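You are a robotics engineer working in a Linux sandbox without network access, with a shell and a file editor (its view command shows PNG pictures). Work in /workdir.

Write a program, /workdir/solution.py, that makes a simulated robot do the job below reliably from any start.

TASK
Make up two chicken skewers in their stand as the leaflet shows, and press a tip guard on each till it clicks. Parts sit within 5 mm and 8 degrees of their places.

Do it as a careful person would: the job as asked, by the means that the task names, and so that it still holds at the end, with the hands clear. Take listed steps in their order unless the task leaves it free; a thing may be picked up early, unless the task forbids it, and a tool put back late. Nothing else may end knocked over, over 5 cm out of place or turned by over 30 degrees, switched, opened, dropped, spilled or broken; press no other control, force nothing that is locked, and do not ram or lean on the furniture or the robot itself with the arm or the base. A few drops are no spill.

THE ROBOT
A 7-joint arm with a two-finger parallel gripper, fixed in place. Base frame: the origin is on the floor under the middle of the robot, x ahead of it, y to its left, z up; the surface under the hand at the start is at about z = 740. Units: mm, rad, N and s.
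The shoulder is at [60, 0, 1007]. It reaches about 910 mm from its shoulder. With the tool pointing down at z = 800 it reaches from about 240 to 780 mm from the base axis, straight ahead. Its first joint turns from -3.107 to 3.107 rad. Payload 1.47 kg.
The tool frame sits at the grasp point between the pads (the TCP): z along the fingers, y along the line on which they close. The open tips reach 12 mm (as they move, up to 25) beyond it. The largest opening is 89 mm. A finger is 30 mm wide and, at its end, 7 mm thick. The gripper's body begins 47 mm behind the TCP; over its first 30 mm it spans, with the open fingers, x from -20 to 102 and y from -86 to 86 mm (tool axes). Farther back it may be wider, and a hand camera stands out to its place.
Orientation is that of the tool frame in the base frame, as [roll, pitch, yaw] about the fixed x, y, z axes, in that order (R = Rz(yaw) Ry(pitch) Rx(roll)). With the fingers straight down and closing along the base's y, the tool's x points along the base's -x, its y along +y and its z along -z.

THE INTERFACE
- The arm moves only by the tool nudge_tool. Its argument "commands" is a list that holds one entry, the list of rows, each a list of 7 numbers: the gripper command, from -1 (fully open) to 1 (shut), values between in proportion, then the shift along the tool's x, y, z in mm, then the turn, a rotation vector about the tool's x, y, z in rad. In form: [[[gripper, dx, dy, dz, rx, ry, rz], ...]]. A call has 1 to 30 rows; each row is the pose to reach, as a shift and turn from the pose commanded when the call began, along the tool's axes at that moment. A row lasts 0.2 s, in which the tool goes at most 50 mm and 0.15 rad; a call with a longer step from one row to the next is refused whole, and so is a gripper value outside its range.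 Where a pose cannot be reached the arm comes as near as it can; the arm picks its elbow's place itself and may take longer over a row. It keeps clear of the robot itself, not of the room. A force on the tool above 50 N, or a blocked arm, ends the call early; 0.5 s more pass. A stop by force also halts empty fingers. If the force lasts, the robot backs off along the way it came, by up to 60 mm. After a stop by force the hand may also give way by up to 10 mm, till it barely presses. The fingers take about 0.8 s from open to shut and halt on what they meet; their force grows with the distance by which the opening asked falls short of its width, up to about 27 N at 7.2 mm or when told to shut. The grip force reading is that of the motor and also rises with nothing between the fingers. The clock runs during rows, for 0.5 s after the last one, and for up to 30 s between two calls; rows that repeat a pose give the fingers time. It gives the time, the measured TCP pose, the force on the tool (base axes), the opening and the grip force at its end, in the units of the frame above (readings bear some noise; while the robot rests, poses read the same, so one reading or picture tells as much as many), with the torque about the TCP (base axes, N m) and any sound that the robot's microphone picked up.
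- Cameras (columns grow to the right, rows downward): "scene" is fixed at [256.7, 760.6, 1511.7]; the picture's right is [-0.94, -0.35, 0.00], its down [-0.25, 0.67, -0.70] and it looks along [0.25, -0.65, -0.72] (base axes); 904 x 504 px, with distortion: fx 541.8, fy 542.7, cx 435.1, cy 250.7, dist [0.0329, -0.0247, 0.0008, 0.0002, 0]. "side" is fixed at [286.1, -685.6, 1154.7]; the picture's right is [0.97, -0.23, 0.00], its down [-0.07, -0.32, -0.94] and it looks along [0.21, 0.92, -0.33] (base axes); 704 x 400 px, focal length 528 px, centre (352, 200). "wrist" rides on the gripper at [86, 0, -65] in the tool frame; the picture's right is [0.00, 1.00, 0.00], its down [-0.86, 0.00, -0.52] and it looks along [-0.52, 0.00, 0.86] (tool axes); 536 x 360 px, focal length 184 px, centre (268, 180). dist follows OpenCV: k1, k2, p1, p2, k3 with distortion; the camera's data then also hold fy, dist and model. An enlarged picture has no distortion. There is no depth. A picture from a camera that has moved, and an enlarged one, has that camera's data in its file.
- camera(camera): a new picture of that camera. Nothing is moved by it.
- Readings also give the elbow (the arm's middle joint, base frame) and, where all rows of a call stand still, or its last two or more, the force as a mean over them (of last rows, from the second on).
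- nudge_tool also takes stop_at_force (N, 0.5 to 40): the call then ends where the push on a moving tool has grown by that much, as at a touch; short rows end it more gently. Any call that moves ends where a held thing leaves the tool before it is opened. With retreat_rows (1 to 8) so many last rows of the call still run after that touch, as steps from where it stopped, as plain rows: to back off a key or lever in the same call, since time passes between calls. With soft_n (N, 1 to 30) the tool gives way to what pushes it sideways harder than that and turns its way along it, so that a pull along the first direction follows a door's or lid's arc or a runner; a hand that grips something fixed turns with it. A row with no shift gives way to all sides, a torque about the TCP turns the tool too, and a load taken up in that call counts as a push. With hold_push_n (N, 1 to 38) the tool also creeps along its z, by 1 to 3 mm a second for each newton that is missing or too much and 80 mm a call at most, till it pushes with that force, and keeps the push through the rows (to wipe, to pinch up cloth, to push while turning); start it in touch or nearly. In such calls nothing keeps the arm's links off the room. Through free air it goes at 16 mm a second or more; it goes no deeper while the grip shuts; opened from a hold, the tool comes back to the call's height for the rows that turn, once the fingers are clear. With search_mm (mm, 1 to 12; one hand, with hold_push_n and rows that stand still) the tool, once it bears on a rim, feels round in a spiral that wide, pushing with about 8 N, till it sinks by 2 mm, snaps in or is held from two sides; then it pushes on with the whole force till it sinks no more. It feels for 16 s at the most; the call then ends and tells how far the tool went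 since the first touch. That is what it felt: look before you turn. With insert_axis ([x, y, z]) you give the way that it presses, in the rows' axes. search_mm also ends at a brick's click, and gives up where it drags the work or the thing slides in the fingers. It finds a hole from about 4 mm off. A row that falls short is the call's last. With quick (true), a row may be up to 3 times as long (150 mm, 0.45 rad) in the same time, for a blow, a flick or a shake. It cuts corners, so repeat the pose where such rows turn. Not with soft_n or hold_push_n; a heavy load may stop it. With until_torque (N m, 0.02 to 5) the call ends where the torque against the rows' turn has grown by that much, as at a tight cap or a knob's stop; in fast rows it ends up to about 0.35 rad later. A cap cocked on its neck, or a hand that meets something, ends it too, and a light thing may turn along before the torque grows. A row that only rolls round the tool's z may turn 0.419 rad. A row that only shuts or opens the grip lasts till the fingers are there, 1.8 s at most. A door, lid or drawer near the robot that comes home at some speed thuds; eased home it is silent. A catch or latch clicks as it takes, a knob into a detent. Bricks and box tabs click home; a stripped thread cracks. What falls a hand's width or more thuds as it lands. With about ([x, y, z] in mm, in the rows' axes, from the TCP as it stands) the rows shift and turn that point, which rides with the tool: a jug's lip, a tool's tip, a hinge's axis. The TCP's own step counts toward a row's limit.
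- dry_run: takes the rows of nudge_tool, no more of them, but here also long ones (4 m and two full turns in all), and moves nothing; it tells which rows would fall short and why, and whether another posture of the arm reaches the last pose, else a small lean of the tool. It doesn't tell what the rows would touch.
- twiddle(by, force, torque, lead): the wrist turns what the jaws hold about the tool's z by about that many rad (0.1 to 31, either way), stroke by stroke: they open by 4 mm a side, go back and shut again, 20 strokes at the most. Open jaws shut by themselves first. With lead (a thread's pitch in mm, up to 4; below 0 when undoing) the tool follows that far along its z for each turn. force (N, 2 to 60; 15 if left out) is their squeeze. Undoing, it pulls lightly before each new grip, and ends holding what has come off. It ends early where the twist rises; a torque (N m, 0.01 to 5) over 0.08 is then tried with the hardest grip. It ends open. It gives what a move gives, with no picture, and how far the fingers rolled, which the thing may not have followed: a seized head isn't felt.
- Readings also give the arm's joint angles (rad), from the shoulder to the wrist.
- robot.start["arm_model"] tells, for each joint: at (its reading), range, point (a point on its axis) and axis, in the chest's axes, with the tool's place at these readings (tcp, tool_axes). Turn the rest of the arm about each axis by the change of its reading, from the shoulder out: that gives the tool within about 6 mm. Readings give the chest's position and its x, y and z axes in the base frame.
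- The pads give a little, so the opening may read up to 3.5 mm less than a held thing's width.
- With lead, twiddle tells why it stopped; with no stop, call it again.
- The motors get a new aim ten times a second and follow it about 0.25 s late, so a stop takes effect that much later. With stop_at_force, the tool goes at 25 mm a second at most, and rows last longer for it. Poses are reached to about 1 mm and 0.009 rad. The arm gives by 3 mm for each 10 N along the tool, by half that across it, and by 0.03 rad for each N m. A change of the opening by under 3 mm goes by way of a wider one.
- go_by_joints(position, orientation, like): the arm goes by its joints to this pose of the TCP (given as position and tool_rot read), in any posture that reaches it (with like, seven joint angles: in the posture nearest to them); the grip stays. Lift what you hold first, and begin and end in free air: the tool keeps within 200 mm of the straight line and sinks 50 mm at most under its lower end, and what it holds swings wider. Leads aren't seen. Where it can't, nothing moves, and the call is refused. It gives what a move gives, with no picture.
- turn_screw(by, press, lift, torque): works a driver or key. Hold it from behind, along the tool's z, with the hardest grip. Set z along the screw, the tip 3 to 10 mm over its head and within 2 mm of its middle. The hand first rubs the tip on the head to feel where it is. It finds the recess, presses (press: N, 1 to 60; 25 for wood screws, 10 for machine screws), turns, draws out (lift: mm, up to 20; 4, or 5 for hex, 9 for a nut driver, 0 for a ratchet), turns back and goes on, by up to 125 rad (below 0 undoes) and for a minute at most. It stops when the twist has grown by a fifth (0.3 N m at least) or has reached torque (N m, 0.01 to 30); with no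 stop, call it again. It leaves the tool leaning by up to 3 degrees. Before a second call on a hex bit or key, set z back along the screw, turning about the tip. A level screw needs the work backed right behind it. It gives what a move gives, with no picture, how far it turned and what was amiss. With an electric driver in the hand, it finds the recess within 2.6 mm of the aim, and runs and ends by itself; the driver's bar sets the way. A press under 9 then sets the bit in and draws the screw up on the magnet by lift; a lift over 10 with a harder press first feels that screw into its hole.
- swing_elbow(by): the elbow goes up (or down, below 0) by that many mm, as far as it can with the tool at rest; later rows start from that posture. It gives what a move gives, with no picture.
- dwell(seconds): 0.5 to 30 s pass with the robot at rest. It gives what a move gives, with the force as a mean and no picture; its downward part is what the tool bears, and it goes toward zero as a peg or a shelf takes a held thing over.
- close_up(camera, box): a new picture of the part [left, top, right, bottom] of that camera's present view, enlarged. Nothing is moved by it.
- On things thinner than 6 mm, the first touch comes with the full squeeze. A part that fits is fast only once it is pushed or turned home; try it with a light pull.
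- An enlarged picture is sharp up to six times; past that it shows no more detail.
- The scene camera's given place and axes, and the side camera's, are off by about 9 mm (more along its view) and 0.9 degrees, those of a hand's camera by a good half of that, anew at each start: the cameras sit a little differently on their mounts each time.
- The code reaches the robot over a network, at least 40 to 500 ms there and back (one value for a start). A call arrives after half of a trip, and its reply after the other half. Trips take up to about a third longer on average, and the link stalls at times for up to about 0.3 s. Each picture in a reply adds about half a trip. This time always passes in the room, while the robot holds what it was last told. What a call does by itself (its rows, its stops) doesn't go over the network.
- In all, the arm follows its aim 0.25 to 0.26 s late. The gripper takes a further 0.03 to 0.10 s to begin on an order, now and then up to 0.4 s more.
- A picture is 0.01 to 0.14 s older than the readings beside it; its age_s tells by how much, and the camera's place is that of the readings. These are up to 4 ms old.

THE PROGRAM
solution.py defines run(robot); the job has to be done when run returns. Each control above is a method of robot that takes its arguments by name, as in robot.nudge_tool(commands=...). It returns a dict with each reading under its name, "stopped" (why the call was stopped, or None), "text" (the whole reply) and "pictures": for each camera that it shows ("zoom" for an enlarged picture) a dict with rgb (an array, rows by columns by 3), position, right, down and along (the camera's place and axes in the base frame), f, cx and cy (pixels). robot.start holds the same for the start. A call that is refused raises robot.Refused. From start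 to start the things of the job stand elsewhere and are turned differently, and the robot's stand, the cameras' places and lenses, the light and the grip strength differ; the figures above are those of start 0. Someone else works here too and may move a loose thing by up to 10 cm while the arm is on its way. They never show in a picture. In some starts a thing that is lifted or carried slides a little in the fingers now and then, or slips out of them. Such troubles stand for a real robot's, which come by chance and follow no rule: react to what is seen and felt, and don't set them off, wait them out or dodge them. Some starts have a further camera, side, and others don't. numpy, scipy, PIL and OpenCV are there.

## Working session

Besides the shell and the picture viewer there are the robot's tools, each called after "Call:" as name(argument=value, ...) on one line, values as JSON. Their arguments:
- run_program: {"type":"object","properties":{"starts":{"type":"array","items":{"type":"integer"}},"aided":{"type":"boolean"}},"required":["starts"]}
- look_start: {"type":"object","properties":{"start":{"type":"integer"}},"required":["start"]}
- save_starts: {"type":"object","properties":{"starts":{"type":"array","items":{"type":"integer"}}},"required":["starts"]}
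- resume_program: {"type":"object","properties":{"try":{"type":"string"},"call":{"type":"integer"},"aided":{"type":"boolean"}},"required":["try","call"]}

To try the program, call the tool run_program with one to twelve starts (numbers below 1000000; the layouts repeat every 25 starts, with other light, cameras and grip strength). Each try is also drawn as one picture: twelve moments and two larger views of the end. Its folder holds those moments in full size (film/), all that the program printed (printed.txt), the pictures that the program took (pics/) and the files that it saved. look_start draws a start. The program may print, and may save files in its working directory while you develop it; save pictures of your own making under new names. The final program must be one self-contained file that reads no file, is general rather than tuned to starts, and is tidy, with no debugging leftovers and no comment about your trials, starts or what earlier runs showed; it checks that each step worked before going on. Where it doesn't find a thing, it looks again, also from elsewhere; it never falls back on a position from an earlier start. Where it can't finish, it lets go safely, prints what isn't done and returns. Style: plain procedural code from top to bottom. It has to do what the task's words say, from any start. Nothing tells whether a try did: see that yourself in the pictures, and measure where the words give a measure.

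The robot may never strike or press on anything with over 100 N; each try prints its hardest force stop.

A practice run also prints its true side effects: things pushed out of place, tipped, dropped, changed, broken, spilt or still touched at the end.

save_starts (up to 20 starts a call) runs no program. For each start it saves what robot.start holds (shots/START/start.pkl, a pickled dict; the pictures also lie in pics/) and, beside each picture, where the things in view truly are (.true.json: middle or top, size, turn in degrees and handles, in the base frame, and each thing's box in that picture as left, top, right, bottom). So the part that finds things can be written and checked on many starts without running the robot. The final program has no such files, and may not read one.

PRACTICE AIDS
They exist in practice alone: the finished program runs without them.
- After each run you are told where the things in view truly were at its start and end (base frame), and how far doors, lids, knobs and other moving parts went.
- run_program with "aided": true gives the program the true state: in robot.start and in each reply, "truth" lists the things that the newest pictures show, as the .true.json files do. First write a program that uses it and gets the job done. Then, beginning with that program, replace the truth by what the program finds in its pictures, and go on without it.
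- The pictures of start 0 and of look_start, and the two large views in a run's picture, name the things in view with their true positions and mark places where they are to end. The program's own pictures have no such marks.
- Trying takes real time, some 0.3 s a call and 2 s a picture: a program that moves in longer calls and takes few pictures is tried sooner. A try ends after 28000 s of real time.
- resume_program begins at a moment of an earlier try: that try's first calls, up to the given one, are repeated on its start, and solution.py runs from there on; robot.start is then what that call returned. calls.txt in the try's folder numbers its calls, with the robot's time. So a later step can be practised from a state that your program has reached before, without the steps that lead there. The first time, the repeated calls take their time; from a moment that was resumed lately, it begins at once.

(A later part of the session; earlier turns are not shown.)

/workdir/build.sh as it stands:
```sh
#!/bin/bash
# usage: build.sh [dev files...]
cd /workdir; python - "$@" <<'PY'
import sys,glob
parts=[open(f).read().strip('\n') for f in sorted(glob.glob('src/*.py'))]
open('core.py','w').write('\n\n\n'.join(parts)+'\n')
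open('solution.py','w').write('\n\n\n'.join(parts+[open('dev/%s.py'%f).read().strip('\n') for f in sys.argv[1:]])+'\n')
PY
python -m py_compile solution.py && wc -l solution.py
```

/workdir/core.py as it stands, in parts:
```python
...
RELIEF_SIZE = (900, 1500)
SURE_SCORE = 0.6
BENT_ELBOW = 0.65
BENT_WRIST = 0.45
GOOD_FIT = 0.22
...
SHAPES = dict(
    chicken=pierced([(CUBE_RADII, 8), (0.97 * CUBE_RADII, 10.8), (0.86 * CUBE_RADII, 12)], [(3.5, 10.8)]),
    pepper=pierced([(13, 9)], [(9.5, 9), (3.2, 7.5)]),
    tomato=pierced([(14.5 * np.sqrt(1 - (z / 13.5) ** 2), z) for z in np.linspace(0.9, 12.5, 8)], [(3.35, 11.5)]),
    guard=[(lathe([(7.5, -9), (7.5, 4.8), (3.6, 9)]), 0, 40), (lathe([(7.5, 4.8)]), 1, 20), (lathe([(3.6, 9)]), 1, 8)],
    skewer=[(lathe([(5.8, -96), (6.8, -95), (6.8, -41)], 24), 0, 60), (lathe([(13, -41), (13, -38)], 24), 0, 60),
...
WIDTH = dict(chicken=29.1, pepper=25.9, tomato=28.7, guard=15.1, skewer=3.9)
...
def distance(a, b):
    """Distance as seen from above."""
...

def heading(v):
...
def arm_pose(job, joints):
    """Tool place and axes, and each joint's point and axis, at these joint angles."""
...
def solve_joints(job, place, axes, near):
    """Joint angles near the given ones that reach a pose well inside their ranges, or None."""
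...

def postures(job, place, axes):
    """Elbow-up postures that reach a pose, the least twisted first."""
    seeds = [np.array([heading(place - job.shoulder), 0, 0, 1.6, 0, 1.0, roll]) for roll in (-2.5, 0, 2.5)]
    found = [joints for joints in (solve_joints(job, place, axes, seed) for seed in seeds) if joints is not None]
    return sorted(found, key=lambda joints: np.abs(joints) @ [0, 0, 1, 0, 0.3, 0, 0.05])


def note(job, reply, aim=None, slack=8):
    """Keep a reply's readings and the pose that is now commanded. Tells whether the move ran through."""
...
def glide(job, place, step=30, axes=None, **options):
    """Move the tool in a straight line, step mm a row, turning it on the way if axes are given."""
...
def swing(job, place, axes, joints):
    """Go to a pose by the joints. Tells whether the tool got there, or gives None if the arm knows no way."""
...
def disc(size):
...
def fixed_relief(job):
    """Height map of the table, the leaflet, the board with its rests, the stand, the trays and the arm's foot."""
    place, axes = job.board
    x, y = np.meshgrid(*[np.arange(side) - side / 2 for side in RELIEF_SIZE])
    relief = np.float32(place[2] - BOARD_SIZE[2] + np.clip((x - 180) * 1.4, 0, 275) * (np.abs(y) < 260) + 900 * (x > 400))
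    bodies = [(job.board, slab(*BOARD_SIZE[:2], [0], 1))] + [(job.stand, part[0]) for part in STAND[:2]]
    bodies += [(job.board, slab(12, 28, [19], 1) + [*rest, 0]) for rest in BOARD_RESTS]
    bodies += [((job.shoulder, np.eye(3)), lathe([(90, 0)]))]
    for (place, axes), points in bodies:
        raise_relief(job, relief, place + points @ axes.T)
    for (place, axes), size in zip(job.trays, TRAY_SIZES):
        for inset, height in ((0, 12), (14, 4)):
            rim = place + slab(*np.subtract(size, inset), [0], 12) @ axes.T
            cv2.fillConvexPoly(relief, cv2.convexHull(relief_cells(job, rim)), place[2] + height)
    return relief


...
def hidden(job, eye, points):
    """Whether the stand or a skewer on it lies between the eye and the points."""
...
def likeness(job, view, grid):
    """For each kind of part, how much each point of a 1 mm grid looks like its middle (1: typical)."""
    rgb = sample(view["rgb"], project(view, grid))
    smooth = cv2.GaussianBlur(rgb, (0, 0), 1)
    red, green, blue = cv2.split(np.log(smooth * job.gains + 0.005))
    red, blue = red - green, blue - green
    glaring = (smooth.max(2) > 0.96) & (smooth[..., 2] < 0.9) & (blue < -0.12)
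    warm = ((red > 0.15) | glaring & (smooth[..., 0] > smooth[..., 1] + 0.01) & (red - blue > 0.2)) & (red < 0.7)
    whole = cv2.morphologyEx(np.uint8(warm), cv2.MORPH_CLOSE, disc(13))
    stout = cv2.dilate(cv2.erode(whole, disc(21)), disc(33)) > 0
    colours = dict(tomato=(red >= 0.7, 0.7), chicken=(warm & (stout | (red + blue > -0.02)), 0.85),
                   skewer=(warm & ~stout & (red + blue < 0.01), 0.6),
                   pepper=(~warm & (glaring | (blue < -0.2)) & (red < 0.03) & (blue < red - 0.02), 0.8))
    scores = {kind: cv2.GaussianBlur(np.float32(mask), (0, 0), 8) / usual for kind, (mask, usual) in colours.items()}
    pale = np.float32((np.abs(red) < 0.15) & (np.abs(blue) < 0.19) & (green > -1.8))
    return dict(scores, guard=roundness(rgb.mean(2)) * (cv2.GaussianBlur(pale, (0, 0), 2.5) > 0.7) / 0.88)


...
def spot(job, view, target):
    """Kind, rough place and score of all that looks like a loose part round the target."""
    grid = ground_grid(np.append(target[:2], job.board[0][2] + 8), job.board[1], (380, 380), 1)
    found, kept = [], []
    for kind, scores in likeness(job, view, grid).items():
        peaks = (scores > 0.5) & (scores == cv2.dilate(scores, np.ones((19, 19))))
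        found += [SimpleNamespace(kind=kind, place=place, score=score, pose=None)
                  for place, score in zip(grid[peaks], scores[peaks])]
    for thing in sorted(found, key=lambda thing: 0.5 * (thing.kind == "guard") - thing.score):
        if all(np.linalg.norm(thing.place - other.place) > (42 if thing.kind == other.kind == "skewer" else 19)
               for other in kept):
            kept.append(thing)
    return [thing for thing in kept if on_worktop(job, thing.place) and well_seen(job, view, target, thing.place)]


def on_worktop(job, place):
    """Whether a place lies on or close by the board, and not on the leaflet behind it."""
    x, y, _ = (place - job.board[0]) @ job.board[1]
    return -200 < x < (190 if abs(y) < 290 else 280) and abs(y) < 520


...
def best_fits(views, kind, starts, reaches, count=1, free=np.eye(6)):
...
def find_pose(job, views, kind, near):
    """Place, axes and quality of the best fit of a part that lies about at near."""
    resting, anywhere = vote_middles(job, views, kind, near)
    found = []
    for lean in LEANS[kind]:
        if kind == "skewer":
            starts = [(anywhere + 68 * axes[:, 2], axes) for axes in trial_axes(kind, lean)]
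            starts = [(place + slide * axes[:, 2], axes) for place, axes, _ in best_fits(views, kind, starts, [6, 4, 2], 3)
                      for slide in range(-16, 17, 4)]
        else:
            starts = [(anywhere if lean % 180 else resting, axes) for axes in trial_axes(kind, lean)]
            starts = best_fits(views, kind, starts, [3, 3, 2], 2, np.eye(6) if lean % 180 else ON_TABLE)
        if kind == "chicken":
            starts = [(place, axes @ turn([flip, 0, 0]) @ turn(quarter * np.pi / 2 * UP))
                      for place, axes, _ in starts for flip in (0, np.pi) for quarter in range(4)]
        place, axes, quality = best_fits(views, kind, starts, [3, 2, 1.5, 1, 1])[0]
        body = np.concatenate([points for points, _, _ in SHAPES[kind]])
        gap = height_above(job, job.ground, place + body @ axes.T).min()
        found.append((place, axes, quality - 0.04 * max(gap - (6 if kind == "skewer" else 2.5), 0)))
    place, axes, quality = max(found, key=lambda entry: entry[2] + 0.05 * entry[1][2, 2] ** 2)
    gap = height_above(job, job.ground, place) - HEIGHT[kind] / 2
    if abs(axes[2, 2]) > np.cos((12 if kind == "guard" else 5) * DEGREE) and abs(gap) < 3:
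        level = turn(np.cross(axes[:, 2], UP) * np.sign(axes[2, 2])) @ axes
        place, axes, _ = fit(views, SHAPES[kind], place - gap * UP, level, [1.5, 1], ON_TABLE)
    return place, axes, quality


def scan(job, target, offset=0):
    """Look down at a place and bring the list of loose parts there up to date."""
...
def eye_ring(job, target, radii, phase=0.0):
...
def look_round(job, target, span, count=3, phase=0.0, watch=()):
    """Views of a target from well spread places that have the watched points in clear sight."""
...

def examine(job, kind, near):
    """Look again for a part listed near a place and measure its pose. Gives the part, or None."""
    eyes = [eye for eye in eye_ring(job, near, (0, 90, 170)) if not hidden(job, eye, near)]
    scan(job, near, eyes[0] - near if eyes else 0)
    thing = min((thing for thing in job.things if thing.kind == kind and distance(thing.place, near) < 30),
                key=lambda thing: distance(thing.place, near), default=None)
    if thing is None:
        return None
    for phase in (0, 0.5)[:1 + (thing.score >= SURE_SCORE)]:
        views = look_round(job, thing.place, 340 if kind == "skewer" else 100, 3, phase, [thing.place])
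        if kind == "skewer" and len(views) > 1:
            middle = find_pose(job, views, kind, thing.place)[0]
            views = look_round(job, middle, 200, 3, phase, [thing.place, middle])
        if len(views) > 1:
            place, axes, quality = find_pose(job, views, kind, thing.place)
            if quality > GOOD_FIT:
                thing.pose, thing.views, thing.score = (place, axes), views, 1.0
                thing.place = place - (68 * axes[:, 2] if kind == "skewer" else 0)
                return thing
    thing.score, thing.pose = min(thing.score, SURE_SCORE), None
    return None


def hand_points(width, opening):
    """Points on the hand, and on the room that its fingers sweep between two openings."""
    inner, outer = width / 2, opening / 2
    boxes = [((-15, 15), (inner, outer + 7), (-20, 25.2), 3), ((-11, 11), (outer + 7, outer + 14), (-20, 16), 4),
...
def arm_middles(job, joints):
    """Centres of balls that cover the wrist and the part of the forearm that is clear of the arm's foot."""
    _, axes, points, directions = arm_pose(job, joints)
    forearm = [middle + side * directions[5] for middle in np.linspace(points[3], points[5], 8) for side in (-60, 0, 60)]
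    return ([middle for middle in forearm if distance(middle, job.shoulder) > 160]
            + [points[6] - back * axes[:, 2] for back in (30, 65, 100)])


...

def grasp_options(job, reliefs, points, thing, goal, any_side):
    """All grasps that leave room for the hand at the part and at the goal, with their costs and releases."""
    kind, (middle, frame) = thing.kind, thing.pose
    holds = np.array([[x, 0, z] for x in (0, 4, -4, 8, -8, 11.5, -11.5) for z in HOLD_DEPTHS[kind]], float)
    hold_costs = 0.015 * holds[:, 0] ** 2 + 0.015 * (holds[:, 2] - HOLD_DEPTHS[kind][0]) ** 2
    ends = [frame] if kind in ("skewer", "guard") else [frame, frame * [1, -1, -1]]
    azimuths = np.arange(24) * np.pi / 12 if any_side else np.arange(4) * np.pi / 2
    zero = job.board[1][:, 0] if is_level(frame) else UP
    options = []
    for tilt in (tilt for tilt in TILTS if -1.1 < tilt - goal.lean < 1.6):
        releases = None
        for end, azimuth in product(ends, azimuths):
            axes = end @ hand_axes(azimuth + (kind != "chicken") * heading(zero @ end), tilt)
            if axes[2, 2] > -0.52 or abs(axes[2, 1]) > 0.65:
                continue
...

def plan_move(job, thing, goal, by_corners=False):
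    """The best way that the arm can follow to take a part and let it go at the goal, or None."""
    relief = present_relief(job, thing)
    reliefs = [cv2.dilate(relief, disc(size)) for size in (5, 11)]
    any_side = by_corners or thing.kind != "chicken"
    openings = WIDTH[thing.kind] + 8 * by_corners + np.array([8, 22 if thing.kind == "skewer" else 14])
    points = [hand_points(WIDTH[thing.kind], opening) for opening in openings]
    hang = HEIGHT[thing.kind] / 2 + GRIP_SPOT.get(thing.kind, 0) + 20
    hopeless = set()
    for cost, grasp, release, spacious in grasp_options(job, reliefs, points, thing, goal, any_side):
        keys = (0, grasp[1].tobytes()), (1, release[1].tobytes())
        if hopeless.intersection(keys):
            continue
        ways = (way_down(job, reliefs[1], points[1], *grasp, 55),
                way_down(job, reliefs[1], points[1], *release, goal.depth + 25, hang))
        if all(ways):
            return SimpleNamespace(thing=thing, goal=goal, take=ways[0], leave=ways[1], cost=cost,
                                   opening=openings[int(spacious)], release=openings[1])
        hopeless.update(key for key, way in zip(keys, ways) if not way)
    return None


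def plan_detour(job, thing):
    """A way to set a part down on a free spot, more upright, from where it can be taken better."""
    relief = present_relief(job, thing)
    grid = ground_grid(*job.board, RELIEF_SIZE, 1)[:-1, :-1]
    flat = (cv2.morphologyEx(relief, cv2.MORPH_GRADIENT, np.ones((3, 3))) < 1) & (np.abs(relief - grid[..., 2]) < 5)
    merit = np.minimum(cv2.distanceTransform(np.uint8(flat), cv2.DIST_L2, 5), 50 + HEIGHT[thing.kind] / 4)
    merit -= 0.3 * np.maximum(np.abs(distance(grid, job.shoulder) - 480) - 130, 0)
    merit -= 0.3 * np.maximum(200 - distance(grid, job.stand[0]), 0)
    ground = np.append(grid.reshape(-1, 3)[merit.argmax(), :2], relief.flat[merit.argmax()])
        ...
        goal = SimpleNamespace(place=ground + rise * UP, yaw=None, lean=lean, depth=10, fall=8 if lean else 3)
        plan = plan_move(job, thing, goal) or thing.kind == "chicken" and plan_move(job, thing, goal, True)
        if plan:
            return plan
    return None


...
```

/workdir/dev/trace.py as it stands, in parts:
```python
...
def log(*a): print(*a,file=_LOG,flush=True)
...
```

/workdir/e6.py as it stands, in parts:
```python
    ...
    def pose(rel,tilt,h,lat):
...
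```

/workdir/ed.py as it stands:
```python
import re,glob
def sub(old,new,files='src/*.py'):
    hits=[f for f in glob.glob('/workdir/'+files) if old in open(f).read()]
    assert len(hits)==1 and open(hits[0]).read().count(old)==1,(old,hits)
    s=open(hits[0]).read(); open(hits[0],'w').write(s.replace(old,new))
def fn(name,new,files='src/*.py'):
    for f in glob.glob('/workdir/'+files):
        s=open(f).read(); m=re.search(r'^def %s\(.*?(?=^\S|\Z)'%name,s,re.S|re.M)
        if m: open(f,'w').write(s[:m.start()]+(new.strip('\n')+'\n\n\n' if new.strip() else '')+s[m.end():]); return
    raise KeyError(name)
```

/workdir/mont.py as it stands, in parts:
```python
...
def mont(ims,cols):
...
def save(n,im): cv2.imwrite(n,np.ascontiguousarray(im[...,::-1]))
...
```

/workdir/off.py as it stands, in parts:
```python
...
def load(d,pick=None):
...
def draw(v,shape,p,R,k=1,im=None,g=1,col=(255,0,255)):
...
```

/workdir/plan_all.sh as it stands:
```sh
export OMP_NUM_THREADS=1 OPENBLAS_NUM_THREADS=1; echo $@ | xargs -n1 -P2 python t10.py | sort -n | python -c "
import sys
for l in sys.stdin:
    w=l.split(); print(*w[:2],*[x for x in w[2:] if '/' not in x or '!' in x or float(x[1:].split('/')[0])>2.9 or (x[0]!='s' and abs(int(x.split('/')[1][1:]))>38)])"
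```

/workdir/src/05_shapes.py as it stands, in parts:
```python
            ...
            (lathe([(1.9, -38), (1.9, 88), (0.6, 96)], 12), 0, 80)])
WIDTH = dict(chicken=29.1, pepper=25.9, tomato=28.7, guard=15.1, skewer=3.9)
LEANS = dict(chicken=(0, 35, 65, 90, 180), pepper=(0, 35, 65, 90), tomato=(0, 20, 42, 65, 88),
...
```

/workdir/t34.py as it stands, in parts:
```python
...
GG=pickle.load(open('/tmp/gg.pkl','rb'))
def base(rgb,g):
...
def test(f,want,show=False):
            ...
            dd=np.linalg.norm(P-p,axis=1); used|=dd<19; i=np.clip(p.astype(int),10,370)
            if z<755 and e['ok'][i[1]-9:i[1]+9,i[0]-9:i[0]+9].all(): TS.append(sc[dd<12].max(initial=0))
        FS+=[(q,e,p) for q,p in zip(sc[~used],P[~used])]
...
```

```bash
cd /workdir && tail -2 /tmp/bash_jobs.1000/c3f9dd07536f/stdout; export OMP_NUM_THREADS=1; cat > t35.py <<'E'
import t34
from t34 import *
keep=[]
for i,e in enumerate(GG):
    e['ok']&=(e['origin'][0]+np.arange(381)>-186)[None]
    has=any(z<755 and 10<p.min() and p.max()<370 and e['ok'][int(p[1]),int(p[0])] for p,z in e['T'])
    if has or i%8==0: keep.append(e)
GG[:]=keep; print(len(GG))
def rnd(grey,pw=12,eps=.006):
    down,right=np.gradient(cv2.GaussianBlur(np.log(grey+.05),(0,0),.8)); st=np.hypot(down,right)+1e-6
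    clear=st**2/(st**2+eps**2)*(st/cv2.dilate(st,np.ones((3,3)))); out=[]
    for a in np.arange(24)*np.pi/12:
        al=np.float32([np.cos(a),np.sin(a)]); c=((right*al[0]+down*al[1])/st)**2; c=c*c; m=clear*c*c*c
        out.append(np.max([cv2.warpAffine(m,np.column_stack([np.eye(2),-r*al]),grey.shape[::-1]) for r in (7,8,9)],0))
    return np.array(out)
t34.roundness=lambda g:1
def shade(rgb):
    g=cv2.GaussianBlur(np.log(rgb.mean(2)+.05),(0,0),1.5)
    bh=np.minimum(*[cv2.morphologyEx(g,cv2.MORPH_BLACKHAT,np.ones(s)) for s in ((31,1),(31,1))])
    return np.minimum(cv2.dilate(bh,disc(25))/.15,1)
def variant(w):
    def f(rgb,g):
        m=base(rgb,g)[0]; r=rnd(rgb.mean(2)).mean(0)
        return (r+w*(shade(rgb)-.7))*m
    return f
w=float(sys.argv[1])
for want in (0,1.3): test(variant(w),want,want==0 and w>0)
E
sed -i 's/i\[1\]-9:i\[1\]+9,i\[0\]-9:i\[0\]+9/i[1]-4:i[1]+4,i[0]-4:i[0]+4/' t34.py; (python t35.py 0 > /tmp/o1 & python t35.py 0.2 > /tmp/o2; wait; cat /tmp/o1 /tmp/o2)
```

```text
0 104 0.40: hit0.90 false/view3.28 | 0.45: hit0.87 false/view0.92 | 0.50: hit0.77 false/view0.24 | 0.55: hit0.62 false/view0.08 | 0.60: hit0.56 false/view0.03 | 0.70: hit0.26 false/view0.00 |
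1.3 104 0.40: hit0.89 false/view2.92 | 0.45: hit0.81 false/view0.89 | 0.50: hit0.63 false/view0.25 | 0.55: hit0.48 false/view0.08 | 0.60: hit0.33 false/view0.03 | 0.70: hit0.17 false/view0.00 |
198
0 117 0.40: hit0.91 false/view1.96 | 0.45: hit0.88 false/view0.43 | 0.50: hit0.79 false/view0.09 | 0.55: hit0.61 false/view0.02 | 0.60: hit0.53 false/view0.01 | 0.70: hit0.24 false/view0.00 |
1.3 117 0.40: hit0.90 false/view1.61 | 0.45: hit0.81 false/view0.38 | 0.50: hit0.64 false/view0.09 | 0.55: hit0.45 false/view0.02 | 0.60: hit0.32 false/view0.00 | 0.70: hit0.16 false/view0.00 |
198
0 117 0.40: hit0.91 false/view5.08 | 0.45: hit0.91 false/view2.10 | 0.50: hit0.91 false/view0.63 | 0.55: hit0.84 false/view0.13 | 0.60: hit0.67 false/view0.03 | 0.70: hit0.42 false/view0.00 |
1.3 117 0.40: hit0.91 false/view4.22 | 0.45: hit0.90 false/view1.79 | 0.50: hit0.85 false/view0.55 | 0.55: hit0.73 false/view0.11 | 0.60: hit0.53 false/view0.03 | 0.70: hit0.27 false/view0.00 |
```

```bash
cd /workdir && python - <<'E'
from ed import *
sub('(blue < red - 0.02), 0.8))','(blue < red - 0.02), 0.7))')
sub('peaks = (scores > 0.5) &','peaks = (scores > FAINT_SCORE) &')
sub('SURE_SCORE = 0.6\n','SURE_SCORE = 0.55\nFAINT_SCORE = 0.45\n')
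sub('return -200 < x <','return -188 < x <')
fn('examine','''
def examine(job, kind, near):
    """Look again for a part listed near a place and measure its pose. Gives the part, or None."""
    eyes = [eye for eye in eye_ring(job, near, (0, 90, 170)) if not hidden(job, eye, near)] or [near]
    for eye in (eyes[0], eyes[len(eyes) // 2]):
        scan(job, near, eye - near)
        close = [thing for thing in job.things if thing.kind == kind and distance(thing.place, near) < 30]
        if close:
            break
    else:
        return None
    thing = min(close, key=lambda thing: distance(thing.place, near))
    for phase in (0, 0.5)[:1 + (thing.score >= SURE_SCORE)]:
        views = look_round(job, thing.place, 340 if kind == "skewer" else 100, 3, phase, [thing.place])
        if kind == "skewer" and len(views) > 1:
            middle = find_pose(job, views, kind, thing.place)[0]
            views = look_round(job, middle, 200, 3, phase, [thing.place, middle])
        if len(views) > 1:
            place, axes, quality = find_pose(job, views, kind, thing.place)
            if quality > GOOD_FIT * (0.7 if kind == "guard" else 1):
                thing.pose, thing.views, thing.score = (place, axes), views, 1.0
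                thing.place = place - (68 * axes[:, 2] if kind == "skewer" else 0)
                return thing
    thing.score, thing.pose = min(thing.score, SURE_SCORE), None
    return None
''')
E
./build.sh trace full; cat > t36.py <<'E'
from off import *
import re
job=SimpleNamespace(**pickle.load(open('runs/021_start118/trace.pkl','rb'))['job'])
for d in sorted(sum([glob.glob('runs/'+a+'*') for a in sys.argv[1:]],[])):
    L=open(d+'/trace.txt').read().split('\n'); G=[]
    for i,l in enumerate(L):
        if 'REFUSED' in l:
            a=[np.array(x.split(','),float) for x in re.findall(r'\[(.*?)\]',l)]
            if G and np.allclose(G[-1][0][0],a[0]) and i-G[-1][2]<3: G[-1][1]+=1; G[-1][2]=i
            else: G.append([a,1,i])
    for a,n,i in G:
        if n<2: continue
        R=Rotation.from_euler('xyz',a[2]).as_matrix(); m=re.search(r'swing \[(.*?)\]',L[i+1]); ok=bool(m) and np.linalg.norm(np.array(m.group(1).split(','),float)-a[0])<5
        pts=arm_pose(job,a[1])[2]
        print(d[-3:],n,'look' if 'look/' in L[i] else 'ok' if ok else 'FAIL',a[0].round(),a[1],'z',R[:,2],'wrist %.0f'%np.linalg.norm(pts[5]-job.shoulder))
E
python t36.py 020 021
```

```text
1205 solution.py
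101 6 FAIL [ 321.  502. 1085.] [0.66 0.8  0.22 0.79 0.71 2.03 1.2 ] z [-0.81  0.15 -0.57] wrist 637
106 2 ok [ 247. -152. 1043.] [-1.08 -0.88  0.25  2.49  0.19  1.51  1.42] z [-0.  0. -1.] wrist 329
106 2 look [ 256. -261. 1047.] [-0.93 -0.89 -0.    2.66  0.    0.95 -0.  ] z [ 0.25 -0.33 -0.91] wrist 281
108 6 FAIL [  86.  514. 1047.] [ 0.04 -1.    1.18  2.17  1.02  0.98  2.9 ] z [ 0.24  0.48 -0.85] wrist 413
108 18 look [  90.  541. 1047.] [ 0.41 -0.4   1.06  2.28  0.78  0.45 -0.57] z [ 0.03  0.64 -0.76] wrist 385
109 6 FAIL [ 395.  175. 1045.] [-0.84 -1.01  0.9   2.25  0.76  1.48  2.9 ] z [ 0.17  0.01 -0.99] wrist 393
110 2 ok [ 398.  113. 1050.] [-0.34 -1.    0.59  2.63  0.53  0.92 -0.07] z [ 0.5  -0.   -0.87] wrist 290
110 2 ok [ 280.   -2. 1043.] [-0.78 -1.07  0.44  2.51  0.38  1.65  2.54] z [-0.  0. -1.] wrist 323
111 4 ok [ 358.  426. 1143.] [ 1.09 -0.39  0.01  2.39 -1.85  0.58 -1.11] z [ 0.85  0.49 -0.21] wrist 356
115 6 FAIL [ 260.  522. 1050.] [-0.38 -1.04  1.28  2.09  1.12  0.88  2.9 ] z [ 0.44  0.43 -0.79] wrist 433
116 2 look [ 119. -290. 1047.] [-1.37 -0.67  0.    2.4   0.    1.37  0.  ] z [ 0.01 -0.04 -1.  ] wrist 353
116 2 ok [ 266. -259. 1047.] [-1.19 -0.75 -0.05  2.58  0.59  1.14 -1.42] z [ 0.57 -0.01 -0.82] wrist 304
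117 3 ok [ 355. -196. 1047.] [-1.3  -1.04  0.66  2.62  0.52  0.95  0.07] z [ 0.25 -0.43 -0.87] wrist 292
118 6 FAIL [ 676. -186. 1143.] [ 0.16  0.53 -0.15  1.21 -1.06  1.52 -1.42] z [ 0.   -0.9  -0.43] wrist 597
118 2 look [ 229. -298. 1047.] [-1.06 -0.93  0.    2.75 -0.    0.77  0.  ] z [ 0.26 -0.46 -0.85] wrist 255
118 6 FAIL [ 662. -193. 1143.] [ 1.29 -0.49 -1.39  2.06 -2.21  0.62 -1.26] z [ 0.85 -0.49 -0.21] wrist 440
118 2 ok [ 668. -186. 1143.] [-0.11  0.11  0.04  1.8  -1.27  0.9  -1.48] z [ 0.45 -0.78 -0.43] wrist 497
118 2 look [ 228. -298. 1047.] [-1.06 -0.93  0.    2.75 -0.    0.77  0.  ] z [ 0.26 -0.46 -0.85] wrist 255
118 3 look [ 191. -325. 1047.] [-1.19 -0.96  0.    2.81 -0.    0.64  0.  ] z [ 0.22 -0.56 -0.8 ] wrist 237
118 2 look [ 255. -298. 1047.] [-0.99 -0.96  0.    2.84 -0.    0.57  0.  ] z [ 0.35 -0.54 -0.76] wrist 228
118 2 look [ 167. -297. 1047.] [-1.23 -0.81  0.    2.55 -0.    1.12  0.  ] z [ 0.09 -0.25 -0.96] wrist 312
119 2 ok [ 343.  282. 1047.] [-0.09 -0.9   0.83  2.47  0.46  0.91  0.32] z [ 0.49  0.07 -0.87] wrist 334
120 2 ok [ 402.  200. 1050.] [-0.28 -0.88  0.76  2.5   0.47  0.88  0.2 ] z [ 0.5  -0.   -0.87] wrist 326
120 2 ok [ 308.  292. 1047.] [-0.01 -0.97  0.83  2.49  0.48  0.96  0.36] z [ 0.49  0.08 -0.87] wrist 329
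```

```bash
cd /workdir && python - <<'E'
from ed import *
fn('postures','''
def postures(job, place, axes):
    """Elbow-up postures that reach a pose, the least twisted first."""
    seeds = [np.array([heading(place - job.shoulder), 0, 0, 1.6, 0, 1.0, roll]) for roll in (-2.5, 0, 2.5)]
    found = [solve_joints(job, place, axes, seed) for seed in seeds]
    return sorted((joints for joints in found if joints is not None and abs(joints[2]) < 0.7),
                  key=lambda joints: np.abs(joints) @ [0, 0, 1, 0, 0.3, 0, 0.05])
''')
fn('travel','''
def swing_high(job, joints):
    """Swing to a raised posture, fingers down, that has the first and last of these joint angles."""
    raised = np.array([joints[0], -0.3, 0, 1.7, 0, 1.75, joints[6]])
    return swing(job, *arm_pose(job, raised)[:2], raised)


def travel(job, place, axes, joints):
    """Go from one high pose to another: directly, else by a raised posture, with the elbow aside or in a line."""
    arrived = swing(job, place, axes, joints)
    if arrived is None:
        swing_high(job, (joints + job.reading["joint angles"]) / 2)
    for aside in np.array([0, 0.5, 1, -0.5, -1]) * -np.sign(joints[0]):
        like = solve_joints(job, place, axes, joints + [aside, 0, -aside, 0, 0, 0, 0]) if arrived is None else None
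        if like is not None:
            arrived = swing(job, place, axes, like)
    if arrived is None:
        arrived = swing_high(job, joints) and glide(job, place, 20, axes)
    return bool(arrived)
''')
sub('''        if plan:
            return plan
    return None
''','''        if not plan and thing.kind == "tomato" and not lean:  # a ball may be taken from any side
            plan = plan_move(job, thing, goal, frame=np.eye(3))
        if plan:
            return plan
    return None
''')
sub('''def plan_move(job, thing, goal, by_corners=False):
    """The best way that the arm can follow to take a part and let it go at the goal, or None."""''','''def plan_move(job, thing, goal, anyhow=False):
    """The best way that the arm can follow to take a part and let it go at the goal, or None.

    With anyhow, a cube may be taken by its corners, and a tomato without regard to its hole.
    """''')
sub('''        if not plan and thing.kind == "tomato" and not lean:  # a ball may be taken from any side
            plan = plan_move(job, thing, goal, frame=np.eye(3))
''','')
sub('or thing.kind == "chicken" and plan_move(job, thing, goal, True)','or thing.kind in ("chicken", "tomato") and plan_move(job, thing, goal, True)')
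sub('''    any_side = by_corners or thing.kind != "chicken"
    openings = WIDTH[thing.kind] + 8 * by_corners + np.array([8, 22 if thing.kind == "skewer" else 14])
''','''    widest = WIDTH[thing.kind] + 8 * (anyhow and thing.kind == "chicken")
    openings = widest + np.array([8, 22 if thing.kind == "skewer" else 14])
''')
sub('grasp_options(job, reliefs, points, thing, goal, any_side):\n        keys','grasp_options(job, reliefs, points, thing, goal, anyhow):\n        keys')
sub('def grasp_options(job, reliefs, points, thing, goal, any_side):','def grasp_options(job, reliefs, points, thing, goal, anyhow):')
sub('''    kind, (middle, frame) = thing.kind, thing.pose
''','''    kind, (middle, frame) = thing.kind, thing.pose
    frame = np.eye(3) if anyhow and kind == "tomato" else frame
''')
sub('np.pi / 12 if any_side else','np.pi / 12 if anyhow or kind != "chicken" else')
E
./build.sh trace full; cat > t37.py <<'E'
from off import *
job,V,D=load('120',lambda v:'examine' in v['stack'] and 'look_round' in v['stack'] and distance(v['target'],np.array([612,265,757.]))<30)
job.ground=fixed_relief(job); job.filled={0:122,1:97}; job.failed=[]
p,R,q=find_pose(job,V[:3],'tomato',V[0]['target']); print((p-job.board[0])@job.board[1],R[:,2]@job.board[1],q)
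th=SimpleNamespace(kind='tomato',place=p,score=1,pose=(p,R)); job.things=[th]
pl=plan_detour(job,th); print(pl and (pl.cost,pl.take.axes,(p-pl.take.place)@pl.take.axes))
save('v/a.png',mont([draw(v,SHAPES['tomato'],p,R) for v in V[:3]],3))
E
python t37.py
```

```text
1214 solution.py
[164.85  76.68   3.09] [-0.13 -0.59  0.8 ] 0.693893005944921
(np.float64(1.5837135178601984), array([[-0.97,  0.  , -0.26],
       [ 0.  ,  1.  ,  0.  ],
       [ 0.26,  0.  , -0.97]]), array([-8., -0., 21.]))
```

View /workdir/v/a.png

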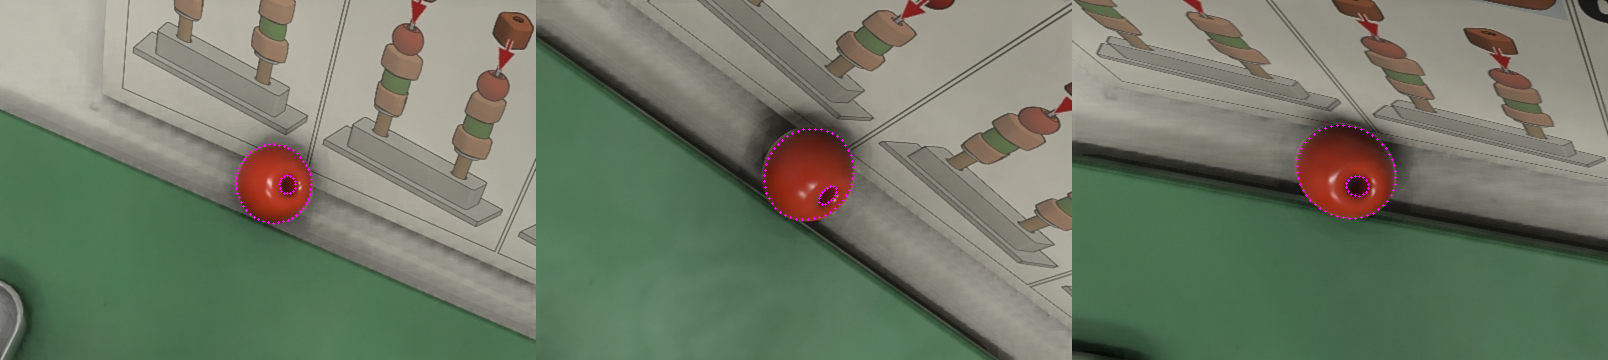

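```bash
cd /workdir && cat > src/00_head.py <<'E'
"""Makes up two chicken skewers in their stand, as the leaflet shows. Lengths in mm, angles in rad.

The wrist camera finds the fixtures and the loose parts by colour, and measures them by fitting their outlines in
several views. Each part is then taken, lowered on to its seat by touch, and checked there in new pictures.
A pose is a place and a matrix whose columns are axes. A board's x points away from the robot, its y to the left.
"""
from itertools import product
from types import SimpleNamespace

import cv2
import numpy as np
from scipy.linalg import block_diag
from scipy.spatial.transform import Rotation

UP = np.array([0.0, 0.0, 1.0])
DEGREE = np.pi / 180

# The leaflet's steps: the part for both skewers, and for cubes their turn (degrees) on the left and right one.
RECIPE = [("skewer", None), ("chicken", (-90, -55)), ("pepper", None), ("chicken", (-40, -5)), ("tomato", None),
          ("chicken", (10, 45)), ("guard", None)]

# The fixtures, each in its own axes.
TABLE_TOP = 740.0
BOARD_SIZE = (300, 880, 14)
BOARD_COLOUR = np.float32([0.335, 0.495, 0.39])
BOARD_RESTS = list(product((-93, 42), (-320, -380)))
TRAY_SIZES = ((170, 230), (150, 150))
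HOLES = np.array([[0, 45, 34], [0, -45, 34]])
HOLE_DEPTH = 27
RELIEF_SIZE = (900, 1500)

# The parts. A standing skewer's collar and tip are measured from the mouth of its hole.
COLLAR_HEIGHT = 31
TIP_HEIGHT = 165
GUARD_DEPTH = 11
HEIGHT = dict(chicken=24, pepper=18, tomato=25, guard=18, skewer=192)
WIDTH = dict(chicken=29.1, pepper=25.9, tomato=28.7, guard=15.1, skewer=3.9)
BULK = dict(chicken=(20, 27), pepper=(16, 24), tomato=(17, 27), guard=(11, 19), skewer=(32, 31))  # radius, height
LEANS = dict(chicken=(0, 35, 65, 90, 180), pepper=(0, 35, 65, 90), tomato=(0, 20, 42, 65, 88),
             guard=(0, 40, 90, 130, 180), skewer=(90, 80))  # how they may lie, in degrees from upright

# Grasps: where along a part it is held, how far beyond the TCP, and how the hand may be tilted against it.
GRIP_SPOT = dict(skewer=9)
HOLD_DEPTHS = dict(chicken=(16, 18, 20, 22, 24, 27), pepper=(18, 20, 22, 24, 26), tomato=(15, 17, 19, 21, 22.5),
                   guard=(18, 20, 22, 24, 26), skewer=(16.5, 19, 21))
TILTS = np.array([-57, -45, -30, -15, 0, 10, 18, 25, 32, 38, 45, 55, 65, 78, 89.5, 120, 150]) * DEGREE

# The arm. Its elbow and wrist joints stay bent by at least these angles.
BENT_ELBOW = 0.65
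BENT_WRIST = 0.45
FULL_OPENING = 88.6
TRAVEL_HEIGHT = TABLE_TOP + 278

# Seeing: limits for the score of a spotted part, the quality of a fitted outline and the contrast of an edge.
FAINT_SCORE, SURE_SCORE = 0.45, 0.55
FAINT_FIT, GOOD_FIT = 0.12, 0.22
CLEAR_EDGE = 5.0
ON_TABLE = np.eye(6)[[0, 1, 5]]  # the motions of a thing that stays on a level surface
E
python - <<'E'
import re
s=open('src/05_shapes.py').read(); open('src/05_shapes.py','w').write(s[:s.index('WIDTH = dict')])
s=open('src/00_head.py').read(); open('src/00_head.py','w').write(s.replace("A board's x","The board's x"))
E
./build.sh; awk 'length>120{print FILENAME": "FNR": "length}' src/*.py; ./build.sh trace full; nohup bash plan_all.sh $(seq 0 24) > /tmp/plan.out 2>&1 &
sleep 570; cat /tmp/plan.out
```

```text
1151 solution.py
src/35_relief.py: 26: 122
src/45_pose.py: 35: 123
src/60_plan.py: 26: 121
1228 solution.py
0 37s
1 48s c1.2/t78/f1
2 36s
3 48s c1.2/t-57/f3 c3.9/t10/f0!
4 35s p1.2/t65/f2
5 55s c4.6/t-57/f11!
6 37s
7 62s NONE('chicken',69.0,58.0,-2)
8 40s
9 37s
10 35s p1.0/t65/f7
11 35s
12 36s
13 43s
14 35s c3.1/t-30/f3! c1.9/t-15/f0!
15 38s c3.0/t38/f0
16 35s c0.6/t45/f2 p1.3/t-57/f5
17 35s p2.6/t-45/f0
18 71s c2.0/t-57/f0 DETOUR('chicken',101.0,59.0,12) c2.9/t-45/f0!
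19 36s
20 34s
21 36s
22 34s
23 33s
24 35s
```

```bash
cd /workdir && python - <<'E'
from ed import *
sub('''    relief = np.float32(place[2] - BOARD_SIZE[2] + np.clip((x - 180) * 1.4, 0, 275) * (np.abs(y) < 260) + 900 * (x > 400))
''','''    leaflet, wall = np.clip((x - 180) * 1.4, 0, 275) * (np.abs(y) < 260), 900 * (x > 400)
    relief = np.float32(place[2] - BOARD_SIZE[2] + leaflet + wall)
''')
sub('''            starts = [(place + slide * axes[:, 2], axes) for place, axes, _ in best_fits(views, kind, starts, [6, 4, 2], 3)
                      for slide in range(-16, 17, 4)]
''','''            starts = best_fits(views, kind, starts, [6, 4, 2], 3)
            starts = [(place + slide * axes[:, 2], axes) for place, axes, _ in starts for slide in range(-16, 17, 4)]
''')
sub('''    forearm = [middle + side * directions[5] for middle in np.linspace(points[3], points[5], 8) for side in (-60, 0, 60)]
''','''    forearm = [middle + side * directions[5]
               for middle in np.linspace(points[3], points[5], 8) for side in (-60, 0, 60)]
''')
E
./build.sh trace full
```

```text
1230 solution.py
```

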